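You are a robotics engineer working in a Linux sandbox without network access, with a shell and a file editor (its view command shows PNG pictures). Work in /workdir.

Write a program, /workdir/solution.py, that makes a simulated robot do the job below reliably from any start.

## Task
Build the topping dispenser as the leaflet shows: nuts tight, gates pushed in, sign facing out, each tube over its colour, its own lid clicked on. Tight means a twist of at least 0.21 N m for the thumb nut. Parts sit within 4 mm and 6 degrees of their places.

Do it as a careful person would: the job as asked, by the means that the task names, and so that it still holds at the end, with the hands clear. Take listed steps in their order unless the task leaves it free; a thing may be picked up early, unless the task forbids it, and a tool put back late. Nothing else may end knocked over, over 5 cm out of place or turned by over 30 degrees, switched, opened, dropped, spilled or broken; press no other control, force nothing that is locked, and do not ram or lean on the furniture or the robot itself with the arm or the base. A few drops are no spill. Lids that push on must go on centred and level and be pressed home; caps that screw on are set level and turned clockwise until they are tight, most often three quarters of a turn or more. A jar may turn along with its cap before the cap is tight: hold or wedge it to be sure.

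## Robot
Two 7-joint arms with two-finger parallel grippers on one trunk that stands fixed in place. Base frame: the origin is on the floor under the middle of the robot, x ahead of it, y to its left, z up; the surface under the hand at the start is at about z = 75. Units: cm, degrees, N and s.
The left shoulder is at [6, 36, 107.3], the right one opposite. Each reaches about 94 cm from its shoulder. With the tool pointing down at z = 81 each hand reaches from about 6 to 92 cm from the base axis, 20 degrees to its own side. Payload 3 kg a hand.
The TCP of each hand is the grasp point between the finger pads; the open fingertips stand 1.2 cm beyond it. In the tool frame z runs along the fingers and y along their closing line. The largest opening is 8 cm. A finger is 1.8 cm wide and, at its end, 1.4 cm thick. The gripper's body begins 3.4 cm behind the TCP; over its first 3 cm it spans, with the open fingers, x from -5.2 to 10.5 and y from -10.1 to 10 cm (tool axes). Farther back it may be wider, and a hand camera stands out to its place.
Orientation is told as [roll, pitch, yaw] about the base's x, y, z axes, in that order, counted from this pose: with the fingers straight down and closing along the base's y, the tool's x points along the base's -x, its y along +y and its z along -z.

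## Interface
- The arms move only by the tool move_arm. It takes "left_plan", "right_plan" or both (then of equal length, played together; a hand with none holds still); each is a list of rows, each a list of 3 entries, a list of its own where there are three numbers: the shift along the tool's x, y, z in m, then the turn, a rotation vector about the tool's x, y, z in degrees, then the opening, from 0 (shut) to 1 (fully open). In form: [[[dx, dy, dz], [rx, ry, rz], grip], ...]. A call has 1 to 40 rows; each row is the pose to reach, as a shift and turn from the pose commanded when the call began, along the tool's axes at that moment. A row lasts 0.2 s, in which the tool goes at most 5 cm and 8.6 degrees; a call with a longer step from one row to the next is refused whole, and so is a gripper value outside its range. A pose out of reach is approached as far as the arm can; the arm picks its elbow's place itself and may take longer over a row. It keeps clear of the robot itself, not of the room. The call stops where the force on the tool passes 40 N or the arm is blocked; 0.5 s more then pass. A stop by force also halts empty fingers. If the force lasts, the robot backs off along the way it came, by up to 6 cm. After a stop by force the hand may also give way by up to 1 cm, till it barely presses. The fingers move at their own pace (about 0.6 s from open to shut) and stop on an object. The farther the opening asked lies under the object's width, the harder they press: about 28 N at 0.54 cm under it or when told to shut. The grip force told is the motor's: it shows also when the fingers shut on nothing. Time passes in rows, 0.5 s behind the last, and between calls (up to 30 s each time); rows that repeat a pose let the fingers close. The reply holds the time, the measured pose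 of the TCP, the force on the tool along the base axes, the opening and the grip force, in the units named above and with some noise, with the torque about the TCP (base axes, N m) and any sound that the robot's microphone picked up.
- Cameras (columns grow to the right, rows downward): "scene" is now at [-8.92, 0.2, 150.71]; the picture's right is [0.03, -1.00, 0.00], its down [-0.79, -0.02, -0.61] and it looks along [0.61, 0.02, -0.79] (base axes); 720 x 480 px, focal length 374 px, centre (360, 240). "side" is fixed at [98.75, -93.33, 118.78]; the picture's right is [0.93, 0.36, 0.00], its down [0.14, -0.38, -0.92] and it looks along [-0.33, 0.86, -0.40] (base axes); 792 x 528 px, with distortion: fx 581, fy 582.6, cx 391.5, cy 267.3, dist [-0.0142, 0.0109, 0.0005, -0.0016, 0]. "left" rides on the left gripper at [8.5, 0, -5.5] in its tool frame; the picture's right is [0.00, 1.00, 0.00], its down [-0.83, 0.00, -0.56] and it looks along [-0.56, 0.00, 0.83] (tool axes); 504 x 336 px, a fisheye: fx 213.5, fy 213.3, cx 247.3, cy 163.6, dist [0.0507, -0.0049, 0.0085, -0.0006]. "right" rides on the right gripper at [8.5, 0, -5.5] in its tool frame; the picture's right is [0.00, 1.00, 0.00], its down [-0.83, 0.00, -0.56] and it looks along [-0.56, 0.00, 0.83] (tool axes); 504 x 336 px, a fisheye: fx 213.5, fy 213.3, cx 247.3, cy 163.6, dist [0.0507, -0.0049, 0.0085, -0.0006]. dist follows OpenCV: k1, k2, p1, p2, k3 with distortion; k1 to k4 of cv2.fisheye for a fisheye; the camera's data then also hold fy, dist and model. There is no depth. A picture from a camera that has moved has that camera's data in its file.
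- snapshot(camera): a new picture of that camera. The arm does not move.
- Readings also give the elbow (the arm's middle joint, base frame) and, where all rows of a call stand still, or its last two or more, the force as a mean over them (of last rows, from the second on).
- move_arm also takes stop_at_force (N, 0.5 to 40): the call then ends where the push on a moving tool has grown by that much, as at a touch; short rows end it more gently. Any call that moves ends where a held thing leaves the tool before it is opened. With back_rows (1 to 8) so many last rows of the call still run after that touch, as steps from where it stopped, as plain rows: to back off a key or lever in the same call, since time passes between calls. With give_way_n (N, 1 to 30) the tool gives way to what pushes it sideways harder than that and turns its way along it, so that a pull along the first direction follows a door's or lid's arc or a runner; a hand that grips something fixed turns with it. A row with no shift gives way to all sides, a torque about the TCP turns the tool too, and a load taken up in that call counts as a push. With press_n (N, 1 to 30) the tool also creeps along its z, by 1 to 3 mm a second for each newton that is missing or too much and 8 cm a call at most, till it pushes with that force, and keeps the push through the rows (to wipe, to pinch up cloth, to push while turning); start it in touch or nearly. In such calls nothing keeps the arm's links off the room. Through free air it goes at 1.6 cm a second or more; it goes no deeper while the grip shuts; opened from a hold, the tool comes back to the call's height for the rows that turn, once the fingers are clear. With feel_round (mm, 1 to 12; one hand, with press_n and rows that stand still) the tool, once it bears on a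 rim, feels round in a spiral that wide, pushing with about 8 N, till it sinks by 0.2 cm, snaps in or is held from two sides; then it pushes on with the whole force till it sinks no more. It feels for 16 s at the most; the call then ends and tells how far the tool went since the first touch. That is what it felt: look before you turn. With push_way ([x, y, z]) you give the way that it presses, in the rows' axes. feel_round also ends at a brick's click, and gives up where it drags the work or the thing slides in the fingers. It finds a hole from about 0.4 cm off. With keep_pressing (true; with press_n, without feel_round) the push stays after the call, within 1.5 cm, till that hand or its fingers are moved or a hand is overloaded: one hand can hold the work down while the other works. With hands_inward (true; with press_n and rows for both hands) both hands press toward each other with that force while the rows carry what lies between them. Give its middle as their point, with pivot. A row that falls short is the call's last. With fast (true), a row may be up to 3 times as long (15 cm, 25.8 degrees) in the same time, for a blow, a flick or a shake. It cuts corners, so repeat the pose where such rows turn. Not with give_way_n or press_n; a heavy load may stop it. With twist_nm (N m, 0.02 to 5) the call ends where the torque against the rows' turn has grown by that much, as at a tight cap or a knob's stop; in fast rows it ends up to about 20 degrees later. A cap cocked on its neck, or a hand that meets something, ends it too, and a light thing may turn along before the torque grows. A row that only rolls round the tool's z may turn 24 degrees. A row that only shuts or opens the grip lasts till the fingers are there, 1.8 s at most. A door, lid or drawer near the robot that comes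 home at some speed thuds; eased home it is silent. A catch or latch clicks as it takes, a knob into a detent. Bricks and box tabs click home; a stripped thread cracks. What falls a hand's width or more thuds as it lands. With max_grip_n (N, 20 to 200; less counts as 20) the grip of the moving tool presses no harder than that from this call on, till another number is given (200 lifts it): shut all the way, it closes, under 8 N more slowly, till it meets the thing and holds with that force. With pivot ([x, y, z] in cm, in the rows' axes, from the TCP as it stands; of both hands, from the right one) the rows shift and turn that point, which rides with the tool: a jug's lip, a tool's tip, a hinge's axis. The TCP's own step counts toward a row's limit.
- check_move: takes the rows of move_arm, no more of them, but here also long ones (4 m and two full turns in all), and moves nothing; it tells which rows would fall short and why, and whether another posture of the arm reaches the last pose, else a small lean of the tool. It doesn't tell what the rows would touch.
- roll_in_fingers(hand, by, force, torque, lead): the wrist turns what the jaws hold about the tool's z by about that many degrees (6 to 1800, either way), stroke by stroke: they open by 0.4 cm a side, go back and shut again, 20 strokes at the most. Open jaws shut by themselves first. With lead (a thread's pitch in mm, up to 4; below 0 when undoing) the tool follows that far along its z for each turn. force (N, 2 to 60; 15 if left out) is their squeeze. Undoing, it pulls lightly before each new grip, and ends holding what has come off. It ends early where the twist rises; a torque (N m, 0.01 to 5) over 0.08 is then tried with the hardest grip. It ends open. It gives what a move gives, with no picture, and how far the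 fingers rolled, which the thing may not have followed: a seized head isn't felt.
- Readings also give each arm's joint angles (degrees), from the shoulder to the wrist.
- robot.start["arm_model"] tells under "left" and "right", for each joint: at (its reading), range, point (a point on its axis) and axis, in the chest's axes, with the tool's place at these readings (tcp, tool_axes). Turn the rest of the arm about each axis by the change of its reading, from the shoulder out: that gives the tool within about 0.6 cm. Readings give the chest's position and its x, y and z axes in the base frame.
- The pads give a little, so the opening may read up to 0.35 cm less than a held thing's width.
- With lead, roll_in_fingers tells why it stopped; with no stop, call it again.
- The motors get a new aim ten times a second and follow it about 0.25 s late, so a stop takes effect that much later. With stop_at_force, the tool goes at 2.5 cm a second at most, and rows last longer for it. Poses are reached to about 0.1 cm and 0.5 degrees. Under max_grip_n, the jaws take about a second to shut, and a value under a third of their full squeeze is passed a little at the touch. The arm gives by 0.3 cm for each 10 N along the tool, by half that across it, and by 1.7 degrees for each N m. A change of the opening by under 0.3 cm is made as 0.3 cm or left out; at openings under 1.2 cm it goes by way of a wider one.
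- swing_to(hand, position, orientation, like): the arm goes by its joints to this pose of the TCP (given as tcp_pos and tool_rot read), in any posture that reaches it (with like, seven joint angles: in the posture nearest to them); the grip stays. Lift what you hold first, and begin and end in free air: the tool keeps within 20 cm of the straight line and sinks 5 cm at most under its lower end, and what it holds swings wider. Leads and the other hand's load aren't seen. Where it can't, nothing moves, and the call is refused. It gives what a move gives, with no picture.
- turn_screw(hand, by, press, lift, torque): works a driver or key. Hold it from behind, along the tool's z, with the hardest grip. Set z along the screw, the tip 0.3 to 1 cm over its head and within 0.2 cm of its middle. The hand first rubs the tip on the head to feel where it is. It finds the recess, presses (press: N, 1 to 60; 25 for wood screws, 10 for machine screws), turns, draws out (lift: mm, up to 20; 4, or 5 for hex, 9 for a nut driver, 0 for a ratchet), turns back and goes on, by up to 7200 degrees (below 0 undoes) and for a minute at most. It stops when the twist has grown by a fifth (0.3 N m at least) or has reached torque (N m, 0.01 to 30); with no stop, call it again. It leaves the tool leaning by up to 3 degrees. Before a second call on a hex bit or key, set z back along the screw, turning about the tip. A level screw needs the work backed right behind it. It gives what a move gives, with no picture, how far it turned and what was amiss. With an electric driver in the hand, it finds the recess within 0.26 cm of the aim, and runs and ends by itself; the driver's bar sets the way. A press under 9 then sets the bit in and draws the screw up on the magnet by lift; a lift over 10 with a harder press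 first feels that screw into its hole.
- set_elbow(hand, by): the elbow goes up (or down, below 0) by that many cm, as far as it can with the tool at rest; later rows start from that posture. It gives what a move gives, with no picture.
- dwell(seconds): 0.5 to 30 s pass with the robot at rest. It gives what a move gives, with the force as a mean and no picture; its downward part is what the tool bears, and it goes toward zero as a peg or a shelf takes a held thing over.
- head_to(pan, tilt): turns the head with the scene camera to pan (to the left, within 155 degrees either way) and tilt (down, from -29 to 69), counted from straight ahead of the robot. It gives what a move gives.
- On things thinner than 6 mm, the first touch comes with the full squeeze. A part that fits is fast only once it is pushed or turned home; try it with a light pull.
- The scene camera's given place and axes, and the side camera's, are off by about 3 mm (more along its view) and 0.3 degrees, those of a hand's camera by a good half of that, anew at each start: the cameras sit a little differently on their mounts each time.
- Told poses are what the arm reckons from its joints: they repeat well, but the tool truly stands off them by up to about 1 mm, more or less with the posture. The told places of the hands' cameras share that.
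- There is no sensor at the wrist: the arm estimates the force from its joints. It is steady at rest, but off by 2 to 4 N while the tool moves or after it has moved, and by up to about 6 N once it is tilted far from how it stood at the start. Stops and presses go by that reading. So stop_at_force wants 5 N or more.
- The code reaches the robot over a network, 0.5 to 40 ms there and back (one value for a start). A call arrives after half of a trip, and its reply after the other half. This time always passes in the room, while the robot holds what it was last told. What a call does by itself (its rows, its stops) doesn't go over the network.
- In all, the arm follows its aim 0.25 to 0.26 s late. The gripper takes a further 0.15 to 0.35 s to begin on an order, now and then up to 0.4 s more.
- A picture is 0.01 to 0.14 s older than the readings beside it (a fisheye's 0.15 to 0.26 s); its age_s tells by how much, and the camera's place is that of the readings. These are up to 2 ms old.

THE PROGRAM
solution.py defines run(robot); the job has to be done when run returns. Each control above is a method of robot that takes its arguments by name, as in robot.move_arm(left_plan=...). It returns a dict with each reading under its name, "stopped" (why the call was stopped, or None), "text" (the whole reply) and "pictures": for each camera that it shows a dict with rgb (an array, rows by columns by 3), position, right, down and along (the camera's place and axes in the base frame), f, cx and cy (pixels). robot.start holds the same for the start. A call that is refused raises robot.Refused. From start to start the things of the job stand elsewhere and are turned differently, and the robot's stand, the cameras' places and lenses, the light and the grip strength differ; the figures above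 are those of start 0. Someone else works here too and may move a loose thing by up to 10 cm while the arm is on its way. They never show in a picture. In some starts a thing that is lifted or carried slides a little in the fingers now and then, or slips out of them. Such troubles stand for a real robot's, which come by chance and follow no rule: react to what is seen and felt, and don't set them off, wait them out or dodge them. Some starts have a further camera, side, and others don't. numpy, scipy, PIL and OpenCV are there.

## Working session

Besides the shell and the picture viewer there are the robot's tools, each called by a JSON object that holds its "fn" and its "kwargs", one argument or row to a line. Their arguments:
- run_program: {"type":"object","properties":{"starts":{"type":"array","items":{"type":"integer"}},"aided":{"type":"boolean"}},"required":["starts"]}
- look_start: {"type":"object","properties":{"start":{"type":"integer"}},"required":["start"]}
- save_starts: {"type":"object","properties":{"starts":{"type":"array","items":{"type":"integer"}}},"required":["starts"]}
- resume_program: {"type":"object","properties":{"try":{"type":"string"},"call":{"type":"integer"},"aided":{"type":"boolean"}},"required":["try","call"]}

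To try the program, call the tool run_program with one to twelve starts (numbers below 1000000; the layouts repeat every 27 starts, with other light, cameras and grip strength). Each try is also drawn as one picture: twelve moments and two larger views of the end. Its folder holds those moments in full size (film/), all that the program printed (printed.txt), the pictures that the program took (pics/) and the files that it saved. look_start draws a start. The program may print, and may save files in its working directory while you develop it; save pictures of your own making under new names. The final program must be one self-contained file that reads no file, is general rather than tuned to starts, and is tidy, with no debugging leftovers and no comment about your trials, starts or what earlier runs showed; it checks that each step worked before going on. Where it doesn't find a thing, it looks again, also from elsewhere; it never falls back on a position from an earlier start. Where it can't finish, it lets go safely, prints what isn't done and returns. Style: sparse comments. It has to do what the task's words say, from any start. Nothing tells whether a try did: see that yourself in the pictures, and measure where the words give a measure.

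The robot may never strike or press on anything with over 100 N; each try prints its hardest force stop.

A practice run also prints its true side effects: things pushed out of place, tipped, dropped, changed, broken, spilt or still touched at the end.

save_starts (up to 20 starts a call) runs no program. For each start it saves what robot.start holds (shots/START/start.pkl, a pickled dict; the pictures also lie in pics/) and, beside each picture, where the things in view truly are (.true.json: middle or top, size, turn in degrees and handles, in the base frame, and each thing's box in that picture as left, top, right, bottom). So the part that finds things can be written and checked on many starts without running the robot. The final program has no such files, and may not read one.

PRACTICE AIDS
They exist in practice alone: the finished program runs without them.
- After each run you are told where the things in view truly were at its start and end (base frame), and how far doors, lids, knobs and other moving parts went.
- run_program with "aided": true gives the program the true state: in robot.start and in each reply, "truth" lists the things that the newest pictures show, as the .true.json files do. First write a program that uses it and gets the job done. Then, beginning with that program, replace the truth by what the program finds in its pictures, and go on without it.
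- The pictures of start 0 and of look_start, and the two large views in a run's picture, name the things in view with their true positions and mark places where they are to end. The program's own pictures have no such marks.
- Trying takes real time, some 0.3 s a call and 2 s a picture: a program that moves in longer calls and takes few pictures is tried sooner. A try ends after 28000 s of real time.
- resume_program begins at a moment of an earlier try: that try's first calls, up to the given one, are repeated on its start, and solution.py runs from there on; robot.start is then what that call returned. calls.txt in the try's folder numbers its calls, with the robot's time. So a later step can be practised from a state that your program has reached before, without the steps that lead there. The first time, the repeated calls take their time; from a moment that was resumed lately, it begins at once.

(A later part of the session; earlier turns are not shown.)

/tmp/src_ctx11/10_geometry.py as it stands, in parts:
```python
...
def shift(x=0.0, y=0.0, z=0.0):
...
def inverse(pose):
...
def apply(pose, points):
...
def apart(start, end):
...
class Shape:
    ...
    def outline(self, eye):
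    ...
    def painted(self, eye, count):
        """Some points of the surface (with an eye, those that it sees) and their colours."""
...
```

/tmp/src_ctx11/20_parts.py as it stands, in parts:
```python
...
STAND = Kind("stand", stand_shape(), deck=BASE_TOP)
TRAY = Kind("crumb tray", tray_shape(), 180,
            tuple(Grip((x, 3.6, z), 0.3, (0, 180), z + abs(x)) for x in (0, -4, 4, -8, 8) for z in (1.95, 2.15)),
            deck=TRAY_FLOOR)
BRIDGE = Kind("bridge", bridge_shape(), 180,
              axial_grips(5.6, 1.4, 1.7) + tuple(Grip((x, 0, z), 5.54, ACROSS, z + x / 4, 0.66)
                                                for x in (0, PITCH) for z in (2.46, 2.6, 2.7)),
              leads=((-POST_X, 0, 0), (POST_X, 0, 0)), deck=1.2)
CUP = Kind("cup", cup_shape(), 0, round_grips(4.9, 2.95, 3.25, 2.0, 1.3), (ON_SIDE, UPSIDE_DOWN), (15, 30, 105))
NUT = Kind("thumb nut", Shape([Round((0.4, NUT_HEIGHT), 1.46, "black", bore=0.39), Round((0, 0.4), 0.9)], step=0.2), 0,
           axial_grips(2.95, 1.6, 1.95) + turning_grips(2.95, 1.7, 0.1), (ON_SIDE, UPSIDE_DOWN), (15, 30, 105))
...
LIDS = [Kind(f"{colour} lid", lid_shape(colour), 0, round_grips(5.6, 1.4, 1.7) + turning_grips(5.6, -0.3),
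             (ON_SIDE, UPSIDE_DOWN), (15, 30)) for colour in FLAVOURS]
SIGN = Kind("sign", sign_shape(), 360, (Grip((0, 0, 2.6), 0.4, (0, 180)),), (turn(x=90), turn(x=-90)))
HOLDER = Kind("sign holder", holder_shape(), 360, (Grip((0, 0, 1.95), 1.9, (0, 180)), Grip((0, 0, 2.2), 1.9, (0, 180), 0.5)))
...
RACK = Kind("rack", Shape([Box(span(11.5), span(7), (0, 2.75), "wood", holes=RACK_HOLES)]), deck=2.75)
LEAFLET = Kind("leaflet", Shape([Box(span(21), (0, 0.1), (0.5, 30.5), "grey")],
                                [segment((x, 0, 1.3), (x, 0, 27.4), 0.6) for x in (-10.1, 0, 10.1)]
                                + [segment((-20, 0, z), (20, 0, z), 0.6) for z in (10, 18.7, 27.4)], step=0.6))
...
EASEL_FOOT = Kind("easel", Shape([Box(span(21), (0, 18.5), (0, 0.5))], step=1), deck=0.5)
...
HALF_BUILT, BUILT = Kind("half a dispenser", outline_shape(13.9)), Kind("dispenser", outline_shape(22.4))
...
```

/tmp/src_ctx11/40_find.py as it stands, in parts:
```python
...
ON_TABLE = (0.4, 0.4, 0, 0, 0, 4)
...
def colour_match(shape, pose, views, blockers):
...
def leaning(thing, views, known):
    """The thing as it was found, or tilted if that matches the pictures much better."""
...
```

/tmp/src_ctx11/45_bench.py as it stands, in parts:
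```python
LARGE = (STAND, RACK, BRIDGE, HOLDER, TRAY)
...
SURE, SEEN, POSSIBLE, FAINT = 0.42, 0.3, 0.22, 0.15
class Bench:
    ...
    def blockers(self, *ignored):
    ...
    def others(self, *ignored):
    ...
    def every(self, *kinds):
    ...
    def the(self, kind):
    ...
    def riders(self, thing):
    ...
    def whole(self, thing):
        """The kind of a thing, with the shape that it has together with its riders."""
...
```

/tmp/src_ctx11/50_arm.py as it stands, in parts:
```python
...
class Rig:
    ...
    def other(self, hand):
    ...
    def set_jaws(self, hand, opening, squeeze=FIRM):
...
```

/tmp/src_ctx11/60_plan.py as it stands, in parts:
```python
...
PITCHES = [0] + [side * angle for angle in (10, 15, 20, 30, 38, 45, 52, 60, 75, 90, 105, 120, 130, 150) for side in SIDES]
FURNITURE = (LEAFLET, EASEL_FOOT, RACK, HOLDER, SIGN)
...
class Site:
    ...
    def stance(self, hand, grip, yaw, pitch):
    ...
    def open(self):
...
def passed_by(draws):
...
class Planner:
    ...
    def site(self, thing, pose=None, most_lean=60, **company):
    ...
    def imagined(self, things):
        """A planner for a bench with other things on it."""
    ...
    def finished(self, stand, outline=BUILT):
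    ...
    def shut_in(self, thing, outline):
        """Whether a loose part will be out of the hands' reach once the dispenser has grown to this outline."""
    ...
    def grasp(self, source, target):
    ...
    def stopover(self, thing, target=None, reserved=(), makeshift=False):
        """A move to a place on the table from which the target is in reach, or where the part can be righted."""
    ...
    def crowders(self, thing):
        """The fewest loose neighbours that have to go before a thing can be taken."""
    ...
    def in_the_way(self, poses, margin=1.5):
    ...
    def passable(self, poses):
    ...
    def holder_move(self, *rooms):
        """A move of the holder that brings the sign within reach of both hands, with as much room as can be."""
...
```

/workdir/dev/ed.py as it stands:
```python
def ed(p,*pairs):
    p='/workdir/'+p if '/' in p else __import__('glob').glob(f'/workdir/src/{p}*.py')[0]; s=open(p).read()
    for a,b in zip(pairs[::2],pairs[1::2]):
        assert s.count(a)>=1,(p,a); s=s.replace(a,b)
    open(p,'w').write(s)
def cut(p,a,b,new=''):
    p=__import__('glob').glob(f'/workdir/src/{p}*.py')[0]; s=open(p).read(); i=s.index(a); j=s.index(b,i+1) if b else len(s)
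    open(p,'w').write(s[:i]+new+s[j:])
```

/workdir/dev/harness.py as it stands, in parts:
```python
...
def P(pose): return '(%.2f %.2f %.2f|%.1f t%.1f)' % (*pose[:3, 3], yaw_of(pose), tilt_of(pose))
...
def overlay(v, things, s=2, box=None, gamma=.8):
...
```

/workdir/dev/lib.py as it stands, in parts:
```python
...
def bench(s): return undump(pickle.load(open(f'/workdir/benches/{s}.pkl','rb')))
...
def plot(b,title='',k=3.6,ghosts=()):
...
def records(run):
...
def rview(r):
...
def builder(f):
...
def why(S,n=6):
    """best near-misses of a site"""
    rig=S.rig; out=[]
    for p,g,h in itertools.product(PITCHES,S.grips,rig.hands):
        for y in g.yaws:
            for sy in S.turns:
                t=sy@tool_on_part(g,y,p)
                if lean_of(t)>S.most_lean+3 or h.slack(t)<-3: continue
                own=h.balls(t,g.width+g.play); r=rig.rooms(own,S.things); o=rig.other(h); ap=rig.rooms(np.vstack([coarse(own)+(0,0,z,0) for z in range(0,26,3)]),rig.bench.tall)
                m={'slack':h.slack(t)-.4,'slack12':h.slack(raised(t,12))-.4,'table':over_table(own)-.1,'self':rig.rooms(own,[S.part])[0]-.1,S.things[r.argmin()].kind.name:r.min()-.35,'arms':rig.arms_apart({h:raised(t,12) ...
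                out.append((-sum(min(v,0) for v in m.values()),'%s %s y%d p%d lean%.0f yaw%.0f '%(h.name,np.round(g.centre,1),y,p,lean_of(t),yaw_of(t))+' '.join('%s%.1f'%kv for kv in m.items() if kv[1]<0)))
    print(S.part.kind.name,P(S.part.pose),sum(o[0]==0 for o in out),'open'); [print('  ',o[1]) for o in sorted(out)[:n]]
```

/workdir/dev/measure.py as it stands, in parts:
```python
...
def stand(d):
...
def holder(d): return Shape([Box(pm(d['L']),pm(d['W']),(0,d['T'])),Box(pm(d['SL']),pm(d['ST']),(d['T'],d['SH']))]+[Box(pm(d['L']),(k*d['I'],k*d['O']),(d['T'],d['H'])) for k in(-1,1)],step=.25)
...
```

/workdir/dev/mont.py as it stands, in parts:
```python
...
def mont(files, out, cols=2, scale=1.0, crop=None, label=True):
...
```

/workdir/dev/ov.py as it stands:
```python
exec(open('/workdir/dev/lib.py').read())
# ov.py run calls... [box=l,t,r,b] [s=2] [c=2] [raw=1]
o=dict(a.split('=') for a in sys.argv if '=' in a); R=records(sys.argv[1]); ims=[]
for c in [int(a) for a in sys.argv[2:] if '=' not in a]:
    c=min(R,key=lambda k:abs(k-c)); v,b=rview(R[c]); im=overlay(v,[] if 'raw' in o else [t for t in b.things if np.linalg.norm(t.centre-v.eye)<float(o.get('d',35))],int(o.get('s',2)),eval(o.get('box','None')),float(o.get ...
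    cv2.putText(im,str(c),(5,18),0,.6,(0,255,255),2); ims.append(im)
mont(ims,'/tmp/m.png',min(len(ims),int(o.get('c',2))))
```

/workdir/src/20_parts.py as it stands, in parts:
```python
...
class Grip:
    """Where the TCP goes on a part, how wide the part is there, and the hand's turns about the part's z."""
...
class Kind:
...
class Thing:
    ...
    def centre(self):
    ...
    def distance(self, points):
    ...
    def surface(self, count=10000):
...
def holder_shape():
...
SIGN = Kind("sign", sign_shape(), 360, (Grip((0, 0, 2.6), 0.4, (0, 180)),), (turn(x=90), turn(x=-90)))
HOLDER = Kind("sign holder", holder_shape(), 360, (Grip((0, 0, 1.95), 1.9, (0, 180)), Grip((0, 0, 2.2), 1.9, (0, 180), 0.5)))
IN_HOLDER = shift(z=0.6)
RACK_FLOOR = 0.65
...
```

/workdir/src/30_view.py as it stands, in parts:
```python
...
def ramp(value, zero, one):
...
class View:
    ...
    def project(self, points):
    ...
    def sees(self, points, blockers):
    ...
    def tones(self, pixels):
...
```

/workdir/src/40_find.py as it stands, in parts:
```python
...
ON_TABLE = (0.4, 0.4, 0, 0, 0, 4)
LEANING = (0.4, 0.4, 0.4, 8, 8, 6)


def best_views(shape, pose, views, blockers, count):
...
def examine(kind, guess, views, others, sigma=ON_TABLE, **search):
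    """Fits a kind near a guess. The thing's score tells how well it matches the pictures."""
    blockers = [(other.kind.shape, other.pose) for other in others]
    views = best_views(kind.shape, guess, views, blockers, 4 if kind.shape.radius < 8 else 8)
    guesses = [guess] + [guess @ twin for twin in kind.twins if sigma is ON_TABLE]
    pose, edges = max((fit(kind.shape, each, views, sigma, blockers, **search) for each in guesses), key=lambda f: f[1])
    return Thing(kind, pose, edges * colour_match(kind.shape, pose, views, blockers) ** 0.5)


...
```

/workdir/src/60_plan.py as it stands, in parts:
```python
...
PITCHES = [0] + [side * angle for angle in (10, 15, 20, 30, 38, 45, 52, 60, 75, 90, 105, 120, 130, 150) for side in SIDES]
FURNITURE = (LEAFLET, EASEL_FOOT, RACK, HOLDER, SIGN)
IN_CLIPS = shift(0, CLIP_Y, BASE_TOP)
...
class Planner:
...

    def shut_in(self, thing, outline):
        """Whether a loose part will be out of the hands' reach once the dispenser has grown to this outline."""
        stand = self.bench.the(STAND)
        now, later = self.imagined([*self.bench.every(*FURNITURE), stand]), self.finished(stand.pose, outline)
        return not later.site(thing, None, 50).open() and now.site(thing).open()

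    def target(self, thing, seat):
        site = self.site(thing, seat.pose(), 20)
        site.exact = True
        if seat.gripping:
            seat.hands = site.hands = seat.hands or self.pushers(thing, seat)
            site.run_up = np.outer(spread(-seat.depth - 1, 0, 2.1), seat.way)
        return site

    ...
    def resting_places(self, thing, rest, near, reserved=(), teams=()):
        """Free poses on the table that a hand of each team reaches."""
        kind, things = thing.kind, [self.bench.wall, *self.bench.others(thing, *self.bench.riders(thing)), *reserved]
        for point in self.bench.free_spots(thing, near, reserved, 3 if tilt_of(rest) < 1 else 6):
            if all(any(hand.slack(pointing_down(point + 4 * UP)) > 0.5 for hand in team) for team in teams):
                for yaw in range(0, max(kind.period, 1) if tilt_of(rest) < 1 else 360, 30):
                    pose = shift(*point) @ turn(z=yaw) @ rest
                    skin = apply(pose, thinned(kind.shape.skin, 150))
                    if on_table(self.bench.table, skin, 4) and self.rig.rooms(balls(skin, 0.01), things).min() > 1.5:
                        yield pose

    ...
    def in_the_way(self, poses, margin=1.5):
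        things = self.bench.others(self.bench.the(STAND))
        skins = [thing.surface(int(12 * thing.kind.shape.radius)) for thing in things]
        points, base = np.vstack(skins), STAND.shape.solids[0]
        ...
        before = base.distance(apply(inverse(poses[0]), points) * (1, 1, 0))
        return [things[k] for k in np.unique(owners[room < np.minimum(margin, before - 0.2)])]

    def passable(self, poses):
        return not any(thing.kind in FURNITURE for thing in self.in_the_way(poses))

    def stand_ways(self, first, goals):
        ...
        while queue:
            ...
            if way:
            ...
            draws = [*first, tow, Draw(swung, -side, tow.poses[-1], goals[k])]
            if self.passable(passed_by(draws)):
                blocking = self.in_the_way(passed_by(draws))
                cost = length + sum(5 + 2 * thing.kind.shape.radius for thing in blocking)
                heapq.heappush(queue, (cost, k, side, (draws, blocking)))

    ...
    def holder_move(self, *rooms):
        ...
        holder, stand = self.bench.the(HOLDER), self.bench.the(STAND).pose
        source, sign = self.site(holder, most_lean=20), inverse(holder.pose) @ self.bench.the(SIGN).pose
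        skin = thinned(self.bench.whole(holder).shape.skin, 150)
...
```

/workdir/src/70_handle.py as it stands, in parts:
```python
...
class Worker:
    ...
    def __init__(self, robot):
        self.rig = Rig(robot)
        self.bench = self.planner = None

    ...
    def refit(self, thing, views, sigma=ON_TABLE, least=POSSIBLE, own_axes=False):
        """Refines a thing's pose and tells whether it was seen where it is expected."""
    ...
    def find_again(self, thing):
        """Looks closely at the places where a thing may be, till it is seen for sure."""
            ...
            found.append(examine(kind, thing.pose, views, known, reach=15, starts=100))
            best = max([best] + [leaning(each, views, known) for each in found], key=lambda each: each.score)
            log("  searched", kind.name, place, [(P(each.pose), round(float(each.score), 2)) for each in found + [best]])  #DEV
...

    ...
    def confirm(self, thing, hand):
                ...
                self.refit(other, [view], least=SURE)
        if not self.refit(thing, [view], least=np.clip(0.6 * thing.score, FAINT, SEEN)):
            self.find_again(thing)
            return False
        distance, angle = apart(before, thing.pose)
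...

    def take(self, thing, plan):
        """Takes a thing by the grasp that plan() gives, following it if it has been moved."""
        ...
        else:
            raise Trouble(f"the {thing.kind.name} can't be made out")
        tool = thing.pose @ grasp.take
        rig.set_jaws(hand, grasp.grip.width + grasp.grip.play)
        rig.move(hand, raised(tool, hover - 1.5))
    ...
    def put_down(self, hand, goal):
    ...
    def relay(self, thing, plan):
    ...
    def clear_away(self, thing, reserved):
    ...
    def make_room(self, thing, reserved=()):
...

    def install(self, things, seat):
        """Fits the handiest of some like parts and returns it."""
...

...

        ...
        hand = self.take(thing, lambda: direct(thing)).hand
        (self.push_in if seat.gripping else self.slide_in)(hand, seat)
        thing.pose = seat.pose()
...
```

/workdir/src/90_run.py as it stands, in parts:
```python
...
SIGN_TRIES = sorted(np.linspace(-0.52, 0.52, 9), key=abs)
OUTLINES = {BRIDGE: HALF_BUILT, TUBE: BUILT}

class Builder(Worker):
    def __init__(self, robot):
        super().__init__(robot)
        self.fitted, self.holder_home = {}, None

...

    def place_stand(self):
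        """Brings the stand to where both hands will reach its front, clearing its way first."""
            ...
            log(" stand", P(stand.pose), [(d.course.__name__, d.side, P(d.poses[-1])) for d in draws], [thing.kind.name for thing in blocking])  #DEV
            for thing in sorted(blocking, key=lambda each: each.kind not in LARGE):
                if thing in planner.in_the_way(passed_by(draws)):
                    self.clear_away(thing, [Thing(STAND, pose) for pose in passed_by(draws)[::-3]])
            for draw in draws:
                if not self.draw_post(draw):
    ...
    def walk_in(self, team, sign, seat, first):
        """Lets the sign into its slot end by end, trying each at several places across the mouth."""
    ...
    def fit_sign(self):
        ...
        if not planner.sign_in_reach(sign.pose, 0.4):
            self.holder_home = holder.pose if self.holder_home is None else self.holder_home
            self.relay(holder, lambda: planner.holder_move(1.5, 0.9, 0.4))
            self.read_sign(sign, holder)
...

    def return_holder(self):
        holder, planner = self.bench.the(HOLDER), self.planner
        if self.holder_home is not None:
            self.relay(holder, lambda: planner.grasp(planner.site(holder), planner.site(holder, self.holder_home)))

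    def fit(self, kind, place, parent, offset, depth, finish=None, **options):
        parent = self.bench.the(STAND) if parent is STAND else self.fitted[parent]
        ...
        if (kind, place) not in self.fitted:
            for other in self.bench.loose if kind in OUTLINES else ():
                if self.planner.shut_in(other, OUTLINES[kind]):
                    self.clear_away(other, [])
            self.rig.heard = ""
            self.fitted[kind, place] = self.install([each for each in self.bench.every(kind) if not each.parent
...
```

```bash
cd /workdir && python - <<'E'
exec(open('dev/ed.py').read())
ed('60','FURNITURE = (LEAFLET, EASEL_FOOT, RACK, HOLDER, SIGN)','FIXTURES = (LEAFLET, EASEL_FOOT, RACK)\nFURNITURE = (*FIXTURES, HOLDER, SIGN)',
'''    def passable(self, poses):
        return not any(thing.kind in FURNITURE for thing in self.in_the_way(poses))''',
'''    def passable(self, poses, kinds=FURNITURE):
        return not any(thing.kind in kinds for thing in self.in_the_way(poses))''',
'''            if self.passable(passed_by(draws)):
                blocking = self.in_the_way(passed_by(draws))
                cost = length + sum(5 + 2 * thing.kind.shape.radius for thing in blocking)''',
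'''            if self.passable(passed_by(draws), FIXTURES):
                blocking = self.in_the_way(passed_by(draws))
                cost = length + sum(45 if thing.kind is HOLDER else 5 + 2 * thing.kind.shape.radius for thing in blocking)''',
'''        return [things[k] for k in np.unique(owners[room < np.minimum(margin, before - 0.2)])]''',
'''        return list({things[k].parent or things[k]: k for k in owners[room < np.minimum(margin, before - 0.2)]})''',
'self.site(holder, most_lean=20)','self.site(holder)',
'''        kind, things = thing.kind, [self.bench.wall, *self.bench.others(thing, *self.bench.riders(thing)), *reserved]
''','''        kind = self.bench.whole(thing)
        things = [self.bench.wall, *self.bench.others(thing, *self.bench.riders(thing)), *reserved]
''')
ed('20','''HOLDER = Kind("sign holder", holder_shape(), 360, (Grip((0, 0, 1.95), 1.9, (0, 180)), Grip((0, 0, 2.2), 1.9, (0, 180), 0.5)))''',
'''HOLDER = Kind("sign holder", holder_shape(), 360,
              tuple(Grip((0, 0, z), 1.9, (0, 180), cost, pitches=(-20, 20)) for z, cost in ((1.95, 0), (2.2, 0.5))))''')
ed('70','        self.bench = self.planner = None','        self.bench = self.planner = self.holder_home = None',
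'''        tool = thing.pose @ grasp.take
        rig.set_jaws(hand, grasp''','''        if thing.kind is HOLDER and self.holder_home is None:
            self.holder_home = thing.pose
        tool = thing.pose @ grasp.take
        rig.set_jaws(hand, grasp''')
ed('90','self.fitted, self.holder_home = {}, None','self.fitted = {}',
'''            self.holder_home = holder.pose if self.holder_home is None else self.holder_home
''','')
E
sed -n '/STEP 1/,/STEP 2/p' runs/036_start106/log.txt | grep -E " stand|draw|TROUBLE" | cut -c1-200 | head -30
```

```text
[34 146s] STEP 1 stand
[34 201s]  stand (82.07 -6.16 75.00|-32.5 t0.0) [('towed', -1, '(75.76 -9.51 75.00|-13.3 t0.0)'), ('towed', -1, '(76.73 -15.21 75.00|5.4 t0.0)'), ('swung', 1, '(60.00 -0.01 75.00|90.0 t0.0)')] ['bridg
[114 443s]   refit stand (82.08 -6.23 75.00|-32.5 t0.0) [ 0.01 -0.07  0.    0.    0.   -0.05] 0.51
[117 448s]   draw towed left (82.08 -6.23 75.00|-32.5 t0.0) (75.76 -9.51 75.00|-13.3 t0.0) 1.79
[128 468s]   refit stand (76.31 -9.32 75.00|-12.4 t0.0) [0.55 0.19 0.   0.   0.   0.97] 0.46
[131 475s]   refit stand (76.35 -9.23 75.00|-12.2 t0.0) [0.03 0.09 0.   0.   0.   0.17] 0.62
[134 480s]   draw towed left (76.35 -9.23 75.00|-12.2 t0.0) (76.70 -14.94 75.00|6.4 t0.0) 1.78
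[144 501s]   refit stand (76.37 -14.70 75.00|7.0 t0.0) [-0.33  0.24  0.    0.    0.    0.66] 0.50
[149 510s]   refit stand (76.40 -14.75 75.00|7.3 t0.0) [ 0.02 -0.05  0.    0.    0.    0.29] 0.15
[155 528s]   searched stand [ 76.37 -14.7   80.83] [('(76.39 -14.72 75.00|7.2 t0.0)', 0.56), ('(72.52 -15.21 75.00|7.2 t0.0)', 0.37), ('(68.24 -15.74 75.00|7.1 t0.0)', 0.3), ('(76.39 -14.72 75.00|7.2 
[157 534s]   refit stand (76.39 -14.72 75.00|7.3 t0.0) [0.01 0.   0.   0.   0.   0.09] 0.13
[163 557s]   searched stand [ 76.39 -14.72  80.83] [('(76.37 -14.74 75.00|7.2 t0.0)', 0.55), ('(72.99 -15.16 75.00|7.2 t0.0)', 0.37), ('(63.89 -16.30 75.00|-172.8 t0.0)', 0.28), ('(76.37 -14.74 75.00|
[165 562s]   refit stand (76.38 -14.72 75.00|7.2 t0.0) [0.01 0.02 0.   0.   0.   0.05] 0.05
[171 580s]   searched stand [ 76.37 -14.74  80.83] [('(76.36 -14.72 75.00|7.2 t0.0)', 0.59), ('(72.98 -15.14 75.00|7.2 t0.0)', 0.39), ('(63.87 -16.28 75.00|-172.8 t0.0)', 0.3), ('(76.36 -14.72 75.00|7
[171 595s]  stand (76.36 -14.72 75.00|7.2 t0.0) [('towed', -1, '(75.27 -14.64 75.00|6.5 t0.0)'), ('swung', 1, '(61.50 0.00 75.00|80.0 t0.0)')] []
[174 607s]   refit stand (76.41 -14.68 75.00|7.0 t0.0) [ 0.04  0.04  0.    0.    0.   -0.13] 0.52
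[177 612s]   draw towed left (76.41 -14.68 75.00|7.0 t0.0) (75.27 -14.64 75.00|6.5 t0.0) 1.79
[187 630s]   refit stand (75.54 -14.53 75.00|6.1 t0.0) [ 0.27  0.1   0.    0.    0.   -0.47] 0.50
[192 638s]   refit stand (75.53 -14.54 75.00|6.1 t0.0) [-0.01 -0.    0.    0.    0.    0.04] 0.26
[199 656s]   searched stand [ 75.54 -14.53  80.83] [('(75.54 -14.52 75.00|6.1 t0.0)', 0.55), ('(72.12 -14.89 75.00|6.1 t0.0)', 0.37), ('(67.41 -15.39 75.00|6.1 t0.0)', 0.29), ('(75.54 -14.52 75.00|6.1
[201 662s]   refit stand (75.56 -14.55 75.00|6.2 t0.0) [ 0.02 -0.03  0.    0.    0.    0.13] 0.21
[207 677s]   searched stand [ 75.54 -14.52  80.83] [('(75.54 -14.52 75.00|6.1 t0.0)', 0.57), ('(71.66 -14.93 75.00|6.1 t0.0)', 0.37), ('(77.54 -14.30 75.00|6.2 t0.0)', 0.36), ('(75.54 -14.52 75.00|6.1
[209 682s]   refit stand (75.56 -14.58 74.96|6.4 t0.1) [ 0.01 -0.06  0.    0.   -0.    0.2 ] 0.18
[215 702s]   searched stand [ 75.55 -14.53  80.79] [('(75.56 -14.52 75.00|6.1 t0.0)', 0.54), ('(72.15 -14.89 75.00|6.1 t0.0)', 0.37), ('(77.55 -14.31 75.00|6.1 t0.0)', 0.34), ('(75.57 -14.52 74.96|6.1
[215 723s]  stand (75.56 -14.52 74.96|6.1 t0.2) [('towed', -1, '(75.29 -14.64 75.00|6.4 t0.2)'), ('swung', 1, '(61.49 0.02 75.00|80.0 t0.2)')] []
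[217 733s]   refit stand (75.58 -14.56 74.96|6.3 t0.2) [ 0.01 -0.04  0.   -0.    0.    0.21] 0.22
[223 753s]   searched stand [ 75.55 -14.53  80.79] [('(75.55 -14.52 75.00|6.1 t0.0)', 0.56), ('(71.67 -14.94 75.00|6.1 t0.0)', 0.36), ('(77.57 -14.30 75.00|6.2 t0.0)', 0.35), ('(75.55 -14.52 74.96|6.1
[225 759s]   refit stand (75.51 -14.53 74.96|6.2 t0.1) [-0.04 -0.01  0.    0.    0.    0.13] 0.17
[232 778s]   searched stand [ 75.54 -14.53  80.79] [('(75.52 -14.54 75.00|6.1 t0.0)', 0.52), ('(72.10 -14.91 75.00|6.1 t0.0)', 0.36), ('(77.55 -14.32 75.00|6.1 t0.0)', 0.33), ('(75.53 -14.54 74.96|6.1
[234 783s]   refit stand (75.52 -14.53 74.96|6.3 t0.1) [-0.01  0.01  0.    0.   -0.    0.15] 0.15
```

```bash
cd /workdir && python dev/ov.py 036_start106 149 165 s=1 c=2 g=1 && cat > /tmp/t5.py <<'E'
exec(open('/workdir/dev/lib.py').read())
R=records('036_start106')
for c in (149,165,192):
    v,b=rview(R[c]); s=b.the(STAND); bl=b.blockers(s)
    pts,_=STAND.shape.painted(apply(inverse(s.pose),v.eye),200); pts=apply(s.pose,pts); seen=v.sees(pts,bl)
    print(c,fit(STAND.shape,s.pose,[v],ON_TABLE,bl)[1],colour_match(STAND.shape,s.pose,[v],bl),seen.sum(),np.median(v.tones(v.project(pts)[None,seen])[0],0),v.grey)
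E
python /tmp/t5.py
```

```text
149 0.7376354541258687 0.034043256 17 [-0.11 -0.08 -0.06] [130.45 142.14 149.39]
165 0.7304022856550374 0.008482706 16 [-0.15 -0.11 -0.09] [130.45 142.14 149.39]
192 0.7393553494283659 0.114711404 18 [-0.16 -0.13 -0.12] [130.45 142.14 149.39]
```

View /tmp/m.png

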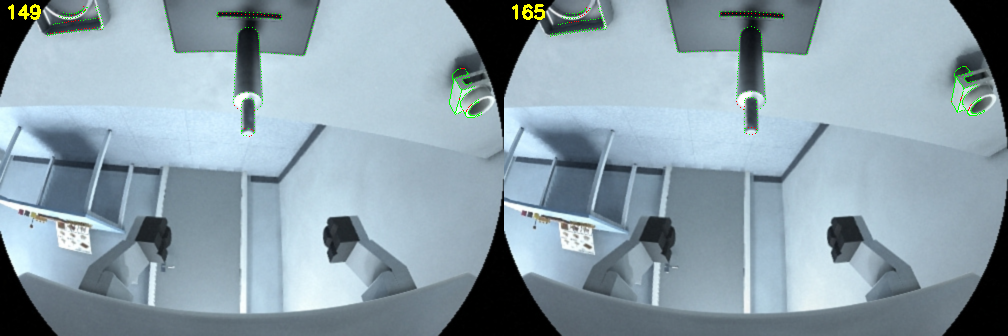

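```bash
cd /workdir && python - <<'E'
exec(open('dev/ed.py').read())
ed('40','''    return Thing(kind, pose, edges * colour_match(kind.shape, pose, views, blockers) ** 0.5)''',
'''    glare = ramp(edges, 0.5, 0.9) if kind in GLOSSY else 0
    return Thing(kind, pose, edges * max(colour_match(kind.shape, pose, views, blockers), glare) ** 0.5)''',
'LEANING = (0.4, 0.4, 0.4, 8, 8, 6)\n','LEANING = (0.4, 0.4, 0.4, 8, 8, 6)\nGLOSSY = (STAND, NUT)\n')
ed('70','[leaning(each, views, known) for each in found], key=lambda each: each.score)','[each if thing.kind is STAND else leaning(each, views, known) for each in found],\n                       key=lambda each: each.score)',
'''        if not self.refit(thing, [view], least=np.clip(0.6 * thing.score, FAINT, SEEN)):
            self.find_again(thing)
            return False''','''        if not self.refit(thing, [view], least=min(0.6 * thing.score, SEEN)):
            self.find_again(thing)
            if apart(before, thing.pose)[0] < 0.3:
                thing.score = FAINT  # it is there, but hard to see from that side
            return False''')
E
cat > /tmp/t6.py <<'E'
exec(open('/workdir/dev/lib.py').read())
ims=[]
for s in (86,96):
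    b=builder(f'036_start{s}/state_03'); pl=b.planner; stand=b.bench.the(STAND).pose; t=time.time()
    g=pl.finished(stand).holder_move(1.5,.9,.4); print(s,g and P(g.goal),time.time()-t,pl.site(b.bench.the(HOLDER)).open())
E
python /tmp/t6.py; grep -E "searched|TROUBLE" runs/036_start98/log.txt | head -5 | cut -c1-260; (timeout 900 python dev/dry.py 13 -v 2>&1 | grep -E "STEP|take|TROUBLE|Stopped" | cut -c1-110 | tail -14)
```

```text
86 (45.37 -31.48 75.00|90.0 t0.0) 1.5431249141693115 True
96 (40.87 -34.88 75.00|82.0 t0.0) 1.4133877754211426 True
[26 116s]   searched brown lid [62.6  -3.3  75.69] [('(68.09 1.60 77.79|81.8 t90.0)', 0.03), ('(67.39 -5.42 77.79|82.7 t90.0)', 0.0), ('(67.66 -1.91 77.79|82.9 t90.0)', 0.0), ('(62.60 -3.30 75.00|-0.1 t0.0)', 0.0), ('(68.09 1.60 77.79|81.8 t90.0)', 0.03)]
[33 155s]   searched brown lid [86.51  1.56 78.29] [('(86.20 -0.77 75.50|0.0 t0.0)', 0.4), ('(82.14 2.25 78.29|95.9 t90.0)', 0.26), ('(83.89 3.86 75.00|0.0 t0.0)', 0.2), ('(62.60 -3.30 75.00|-0.1 t0.0)', 0.0), ('(86.20 -0.77 75.50|0.0 t0.0)', 0.4)]
[42 191s]   searched brown lid [75.97 -9.22 76.89] [('(76.65 -9.69 76.20|0.0 t0.0)', 0.27), ('(76.69 -9.55 77.57|-0.0 t180.0)', 0.26), ('(76.56 -7.72 76.20|0.0 t0.0)', 0.22), ('(62.60 -3.30 75.00|-0.1 t0.0)', 0.0), ('(86.20 -0.77 75.50|0.0 t0.0)', 0.4)]
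[42 203s]   searched brown lid [76.03 -5.6  76.89] [('(76.56 -7.73 76.20|0.0 t0.0)', 0.22), ('(76.78 -7.51 77.57|-0.0 t180.0)', 0.21), ('(76.28 -4.47 76.20|0.0 t0.0)', 0.19), ('(62.60 -3.30 75.00|-0.1 t0.0)', 0.0), ('(86.20 -0.77 75.50|0.0 t0.0)', 0.4)]
[69 267s]   searched brown lid [89.61 23.5  75.69] [('(89.59 23.58 75.00|-0.0 t0.0)', 0.53), ('(89.60 23.57 76.37|-0.0 t180.0)', 0.35), ('(86.68 26.86 77.79|60.0 t90.0)', 0.13), ('(62.60 -3.30 75.00|-0.1 t0.0)', 0.0), ('(89.59 23.58 75.00|-0.0 t0.0)', 0.53)]
STEP 3 cup
 take cup (51.67 -39.92 75.00|0.0 t0.0) right Grip(centre=(0, 0, 3.25), width=4.9, yaws=(0,), cost=0.3, play=1
STEP 4 cup
 take cup (44.63 -20.71 75.00|0.0 t0.0) right Grip(centre=(0, 0, 2.95), width=4.9, yaws=(0,), cost=0.0, play=1
STEP 5 cup
 take cup (81.91 -9.43 75.00|0.0 t0.0) right Grip(centre=(0, 0, 3.25), width=4.9, yaws=(0,), cost=0.3, play=1.
STEP 6 bridge
TROUBLE Trouble: there is no way to take the thumb nut
TROUBLE Trouble: there is no way to take the thumb nut
TROUBLE Trouble: there is no way to take the thumb nut
TROUBLE Trouble: there is no way to take the thumb nut
TROUBLE Trouble: there is no way to take the thumb nut
TROUBLE Trouble: there is no way to take the thumb nut
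13 FAIL 6 bridge: there is no way to take the thumb nut [fit clear_away _r relay _t take] calls 175 rows 956 7
```

```bash
cd /workdir && cat > /tmp/t7.py <<'E'
exec(open('/workdir/dev/lib.py').read())
R=records('036_start98'); ks=[k for k in R if 26<k<=33]; ims=[]
for c in ks:
    v,b=rview(R[c]); ims.append(overlay(v,[Thing(LIDS[0],shift(86.2,-.77,75.5)),Thing(LIDS[0],shift(89.6,23.58,75)),b.the(LEAFLET)],1,None,.8))
b=builder('dry/13_06'); pl=b.planner
p=plot(b.bench,'13',3.9); q=np.full((336,504,3),255,'u1'); q[:p.shape[0],:p.shape[1]]=p; ims.append(q)
mont(ims,'/tmp/m.png',2)
for n in b.bench.loose:
    if pl.shut_in(n,HALF_BUILT): print(n.kind.name,P(n.pose),[t.kind.name for t in pl.crowders(n)]); why(pl.site(n),2); why(pl.finished(b.bench.the(STAND).pose,HALF_BUILT).site(n),2)
E
python /tmp/t7.py
```

```text
thumb nut (46.74 16.64 75.00|0.0 t0.0) []
thumb nut (46.74 16.64 75.00|0.0 t0.0) 2 open
   left [0.3 0.  1.7] y0 p-10 lean10 yaw30 
   right [0.3 0.  1.7] y0 p-10 lean10 yaw30 
thumb nut (46.74 16.64 75.00|0.0 t0.0) 0 open
   left [0.3 0.  1.7] y0 p-15 lean15 yaw-30 half a dispenser-1.4
   right [0.3 0.  1.7] y0 p-15 lean15 yaw-30 half a dispenser-1.4
slide gate (48.41 23.77 75.00|-67.5 t0.0) []
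slide gate (48.41 23.77 75.00|-67.5 t0.0) 2 open
   left [ 0.  -3.4  2. ] y270 p-10 lean10 yaw22 
   right [ 0.  -3.4  2. ] y270 p-10 lean10 yaw22 
slide gate (48.41 23.77 75.00|-67.5 t0.0) 0 open
   left [ 0.  -3.4  2. ] y270 p-10 lean10 yaw22 half a dispenser-1.1
   right [ 0.  -3.4  2. ] y270 p-10 lean10 yaw22 half a dispenser-1.1
```

View /tmp/m.png

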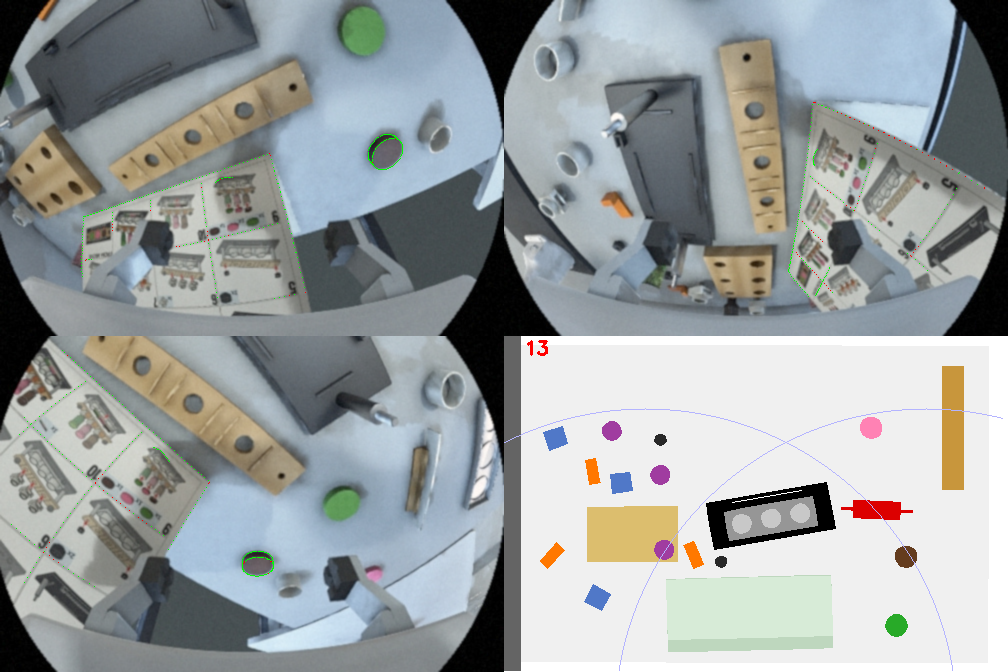

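```bash
cd /workdir && python - <<'E'
exec(open('dev/ed.py').read())
ed('40','''            continue
        offset = np.linalg''','''            continue
        if other.kind is LEAFLET and other.distance(thing.surface()).min() < 0:
            return True
        offset = np.linalg''')
E
cat > /tmp/t8.py <<'E'
exec(open('/workdir/dev/lib.py').read())
b=builder('dry/13_06'); pl=b.planner
for n in b.bench.loose:
    if pl.shut_in(n,HALF_BUILT):
        near=sorted(b.bench.loose,key=lambda o:np.linalg.norm(o.centre-n.centre))[1:]
        for ign in ([],near):
            for mk in (False,True):
                S=pl.site(n,ignored=ign,makeshift=mk)
                print(n.kind.name,len(ign),mk,[(h.name,np.round(g.centre,1).tolist(),p) for p in PITCHES for g in S.grips for y in g.yaws for h in S.hands if S.stance(h,g,y,p)[1] is not None][:4])
        why(pl.site(n,ignored=near),4)
        S=pl.imagined([*b.bench.every(*FURNITURE),b.bench.the(STAND)]).site(n)
        print('bare',[(h.name,np.round(g.centre,1).tolist(),p) for p in PITCHES for g in S.grips for y in g.yaws for h in S.hands if S.stance(h,g,y,p)[1] is not None][:4])
E
python /tmp/t8.py
```

```text
thumb nut 0 False []
thumb nut 0 True []
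thumb nut 13 False []
thumb nut 13 True []
thumb nut (46.74 16.64 75.00|0.0 t0.0) 2 open
   left [0.3 0.  1.7] y0 p-10 lean10 yaw30 
   right [0.3 0.  1.7] y0 p-10 lean10 yaw30 
   left [0. 0. 2.] y0 p-10 lean10 yaw30 cup-0.0
   right [0. 0. 2.] y0 p-10 lean10 yaw30 cup-0.0
bare [('left', [0.0, 0.0, 1.6], -10), ('right', [0.0, 0.0, 1.6], -10), ('left', [0.0, 0.0, 2.0], -10), ('right', [0.0, 0.0, 2.0], -10)]
slide gate 0 False [('left', [0.0, -3.4, 2.0], -10), ('right', [0.0, -3.4, 2.0], -10)]
slide gate 0 True []
slide gate 13 False [('left', [0.0, -2.9, 2.0], -10), ('right', [0.0, -2.9, 2.0], -10), ('left', [0.0, -2.5, 1.9], -10), ('right', [0.0, -2.5, 1.9], -10)]
slide gate 13 True [('left', [-2.3, -1.0, 2.9], -10), ('right', [-2.3, -1.0, 2.9], -10), ('left', [-2.3, -1.0, 2.9], -10), ('right', [-2.3, -1.0, 2.9], -10)]
slide gate (48.41 23.77 75.00|-67.5 t0.0) 12 open
   left [ 0.  -2.5  1.9] y270 p-10 lean10 yaw22 
   left [ 0.  -2.5  1.9] y270 p-15 lean15 yaw22 
   left [ 0.  -2.9  2. ] y270 p-10 lean10 yaw22 
   left [ 0.  -2.9  2. ] y270 p-15 lean15 yaw22 
bare [('left', [0.0, -2.9, 2.0], -10), ('right', [0.0, -2.9, 2.0], -10), ('left', [0.0, -2.5, 1.9], -10), ('right', [0.0, -2.5, 1.9], -10)]
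```

```bash
cd /workdir && python - <<'E'
exec(open('dev/ed.py').read())
cut('60','    def shut_in','    def target','''    def shut_in(self, thing, outline):
        """Whether a loose part can be got at now, but not once the dispenser has grown to this outline."""
        later = self.finished(self.dispenser.pose, STAND if thing.kind is CUP else outline)
        return not later.site(thing, None, 50).open() and self.site(thing, ignored=self.bench.loose).open()

''')
ed('90','''            for other in self.bench.loose if kind in OUTLINES else ():
                if self.planner.shut_in(other, OUTLINES[kind]):
                    self.clear_away(other, [])
''','''            if kind in OUTLINES:
                self.keep_within_reach(OUTLINES[kind], [])
''','OUTLINES = {BRIDGE','OUTLINES = {TRAY: HALF_BUILT, BRIDGE',
'''            for thing in sorted(blocking, key=lambda each: each.kind not in LARGE):
                if thing in planner.in_the_way(passed_by(draws)):
                    self.clear_away(thing, [Thing(STAND, pose) for pose in passed_by(draws)[::-3]])
''','''            reserved = [Thing(STAND, pose) for pose in passed_by(draws)[::-3]]
            for thing in sorted(blocking, key=lambda each: each.kind not in LARGE):
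                if thing in planner.in_the_way(passed_by(draws)):
                    self.clear_away(thing, reserved)
            self.keep_within_reach(HALF_BUILT, reserved)
''',
'''    def place_stand(self):''','''    def keep_within_reach(self, outline, reserved):
        for thing in self.bench.loose:
            if self.planner.shut_in(thing, outline):
                self.clear_away(thing, reserved)

    def place_stand(self):''')
E
cat dev/dryall.sh; (timeout 570 python dev/dry.py 13 2>&1 | tail -1 | cut -c1-400) & (timeout 570 python dev/dry.py 036_start103/state_01 2>&1 | tail -3 | cut -c1-400); wait
```

```text
#!/bin/bash
cd /workdir; L=${@:-$(seq 0 26)}; echo $L | tr ' ' '\n' | xargs -P 2 -n 1 timeout ${TO:-500} python dev/dry.py 2>&1 | sed -u 's/relay://g; s/ _t / /; s/ _r / /; s/ !\([789]\|1[01]\):bridge-[0-9.]*//g; s/ !1[234]:valve body-0.[0-6]//g' | grep --line-buffered "^[0-9d]\|Error\|src/" | stdbuf -oL cut -c1-260
036_start103/state_01 FAIL 22 putting the sign's holder back: there is no way to take the sign holder [return_holder _r relay _t take] calls 595 rows 4004 104s relay:1:bridge relay:1:holder relay:1:gate relay:1:gate t16/29 s39/79 relay:12:gate relay:13:gate relay:18:lid relay:21:holder relay:22:holder <22:o take the sign holder> relay:22:holder <22:o take the sign holder> relay:22:holder <22:o tak
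13 ok calls 617 rows 4082 107s relay:1:bridge relay:1:lid relay:1:lid relay:1:nut relay:1:tube relay:1:nut relay:1:gate t3/5 s38/77 relay:12:gate relay:21:holder relay:22:holder !7:bridge-1.6 !8:bridge-1.6 !9:bridge-0.4 !12:valve body-0.6 !14:valve body-0.6
```

```bash
cd /workdir && ls runs/dry | grep -v "^[0-9]*_[0-9]*.pkl" | head -3; sed -n 1,200p dev/dry.py | grep -n -i "save\|dump" | cut -c1-260
```

```text
state_14.pkl
51:        if tag!='state' and not os.environ.get('NOSAVE'): pickle.dump(_state(B),open('/workdir/runs/dry/%s_%02d.pkl'%(tag,k),'wb'))
```

```bash
cd /workdir && cp runs/036_start103/state_01.pkl runs/dry/103_01.pkl && timeout 500 python dev/dry.py dry/103_01 2>&1 | tail -1 | cut -c1-100; cat > /tmp/t8.py <<'E'
exec(open('/workdir/dev/lib.py').read())
b=builder('dry/103_22'); pl=b.planner; h=b.bench.the(HOLDER)
print(P(h.pose),P(b.holder_home),P(b.bench.the(STAND).pose))
for S in (pl.site(h),pl.site(h,b.holder_home)):
    print([(hh.name,g.centre[2],y,p) for p in PITCHES for g in S.grips for y in g.yaws for hh in S.hands if S.stance(hh,g,y,p)[1] is not None][:14]); why(S,3)
E
python /tmp/t8.py
```

```text
dry/103_01 FAIL 22 putting the sign's holder back: there is no way to take the sign holder [return_h
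(67.88 -14.26 75.00|106.0 t0.0) (64.72 -15.72 75.00|-66.5 t0.0) (54.01 2.01 75.00|80.0 t0.0)
[('right', 1.95, 0, -10), ('right', 2.2, 0, -10), ('right', 1.95, 180, 10), ('right', 2.2, 180, 10), ('right', 2.2, 0, -15), ('right', 2.2, 180, 15), ('right', 2.2, 0, -20), ('right', 2.2, 180, 20)]
sign holder (67.88 -14.26 75.00|106.0 t0.0) 12 open
   right [0.  0.  2.2] y0 p-10 lean10 yaw-74 
   right [0.  0.  2.2] y0 p-15 lean15 yaw-74 
   right [0.  0.  2.2] y0 p-20 lean20 yaw-74 
[('right', 2.2, 180, -15), ('right', 2.2, 0, 15), ('right', 2.2, 180, -20), ('right', 2.2, 0, 20)]
sign holder (64.72 -15.72 75.00|-66.5 t0.0) 8 open
   right [0.  0.  2.2] y0 p15 lean15 yaw114 
   right [0.  0.  2.2] y0 p20 lean20 yaw114 
   right [0.  0.  2.2] y0 p30 lean30 yaw114 
```

```bash
cd /workdir && python - <<'E'
exec(open('dev/ed.py').read())
cut('70','    def install','        (self.push_in if','''    def fetch(self, thing, target):
        """Takes a thing by a grasp that also suits the site that target(thing) gives, changing its hold if need be."""
        def direct():
            return self.planner.grasp(self.planner.site(thing), target(thing))

        if not direct():
            self.make_room(thing)
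            for _ in range(4):
                if not direct():
                    self.relay(thing, lambda: self.planner.stopover(thing, target(thing)))
        return self.take(thing, direct)

    def install(self, things, seat):
        """Fits the handiest of some like parts and returns it."""
        planner, target = self.planner, partial(self.planner.target, seat=seat)
        grasps = {thing: planner.grasp(planner.site(thing), target(thing)) for thing in things}
        thing = min(things, key=lambda each: grasps[each].cost if grasps[each] else 2000 - planner.site(each).open())
        hand = self.fetch(thing, target).hand
''')
cut('90','    def return_holder','    def fit(self','''    def return_holder(self):
        if self.holder_home is not None:
            grasp = self.fetch(self.bench.the(HOLDER), partial(self.planner.site, pose=self.holder_home))
            self.put_down(grasp.hand, grasp.goal)

''')
E
(NOSAVE=1 timeout 500 python dev/dry.py dry/103_21 -v 2>&1 | grep -v "move_arm\|elbow" | tail -12 | cut -c1-200) & (timeout 570 python dev/dry.py 0 2>&1 | tail -1 | cut -c1-300); wait; python build.py
```

```text
  squeeze 0.50 50.00 [8.0, 8.0]
  squeeze 0.20 80.00 [8.0, 8.0]
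  squeeze 0 100.00 [8.0, 8.0]
  sign 1 0.00 0.00 85.00 [array([-0.2, -0.3,  1. ]), array([ 0.2, -1.5,  0.2])]
  sign 1 0.00 0.00 85.00 [array([-0.2, -0.3,  1. ]), array([ 0.2, -1.5,  0.2])]
  seated [0. 0. 0. 0. 0. 0.] 1.00
STEP 22 putting the sign's holder back
 take sign holder (67.88 -14.26 75.00|106.0 t0.0) right Grip(centre=(0, 0, 2.2), width=1.9, yaws=(0, 180), cost=0.5, play=1.6, pitches=(-20, 20), rough=False, slant=(0, 0, 0)) lean 15 3.17
  gripped 1.90 0.1 [ 0.2 -1.5  0.2] [ 0. -0.  0. -0. -0.  0.]
 take sign holder (69.37 -18.76 75.00|0.0 t0.0) right Grip(centre=(0, 0, 2.2), width=1.9, yaws=(0, 180), cost=0.5, play=1.6, pitches=(-20, 20), rough=False, slant=(0, 0, 0)) lean 15 2.19
  gripped 1.90 0.1 [ 0.2 -1.5  0.2] [ 0.  0.  0.  0.  0. -0.]
dry/103_21 ok calls 63 rows 556 9s relay:21:holder relay:22:holder 
0 ok calls 646 rows 4402 258s relay:1:bridge relay:1:lid relay:1:tube t9/17 s28/54 relay:5:cup relay:8:tube relay:8:nut relay:11:body relay:12:gate relay:13:gate relay:14:gate relay:21:holder !7:bridge-1.6 !8:bridge-1.6 !13:valve body-0.6
2748 lines
```

```bash
cd /workdir
rm runs/dry/103_*; (TO=1500 nice -n 15 dev/dryall.sh > /tmp/dryall.txt 2>&1 &) ; df -h /workdir | tail -1
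```

```text
/dev/vda        252G  2.2G   80G   3% /
```

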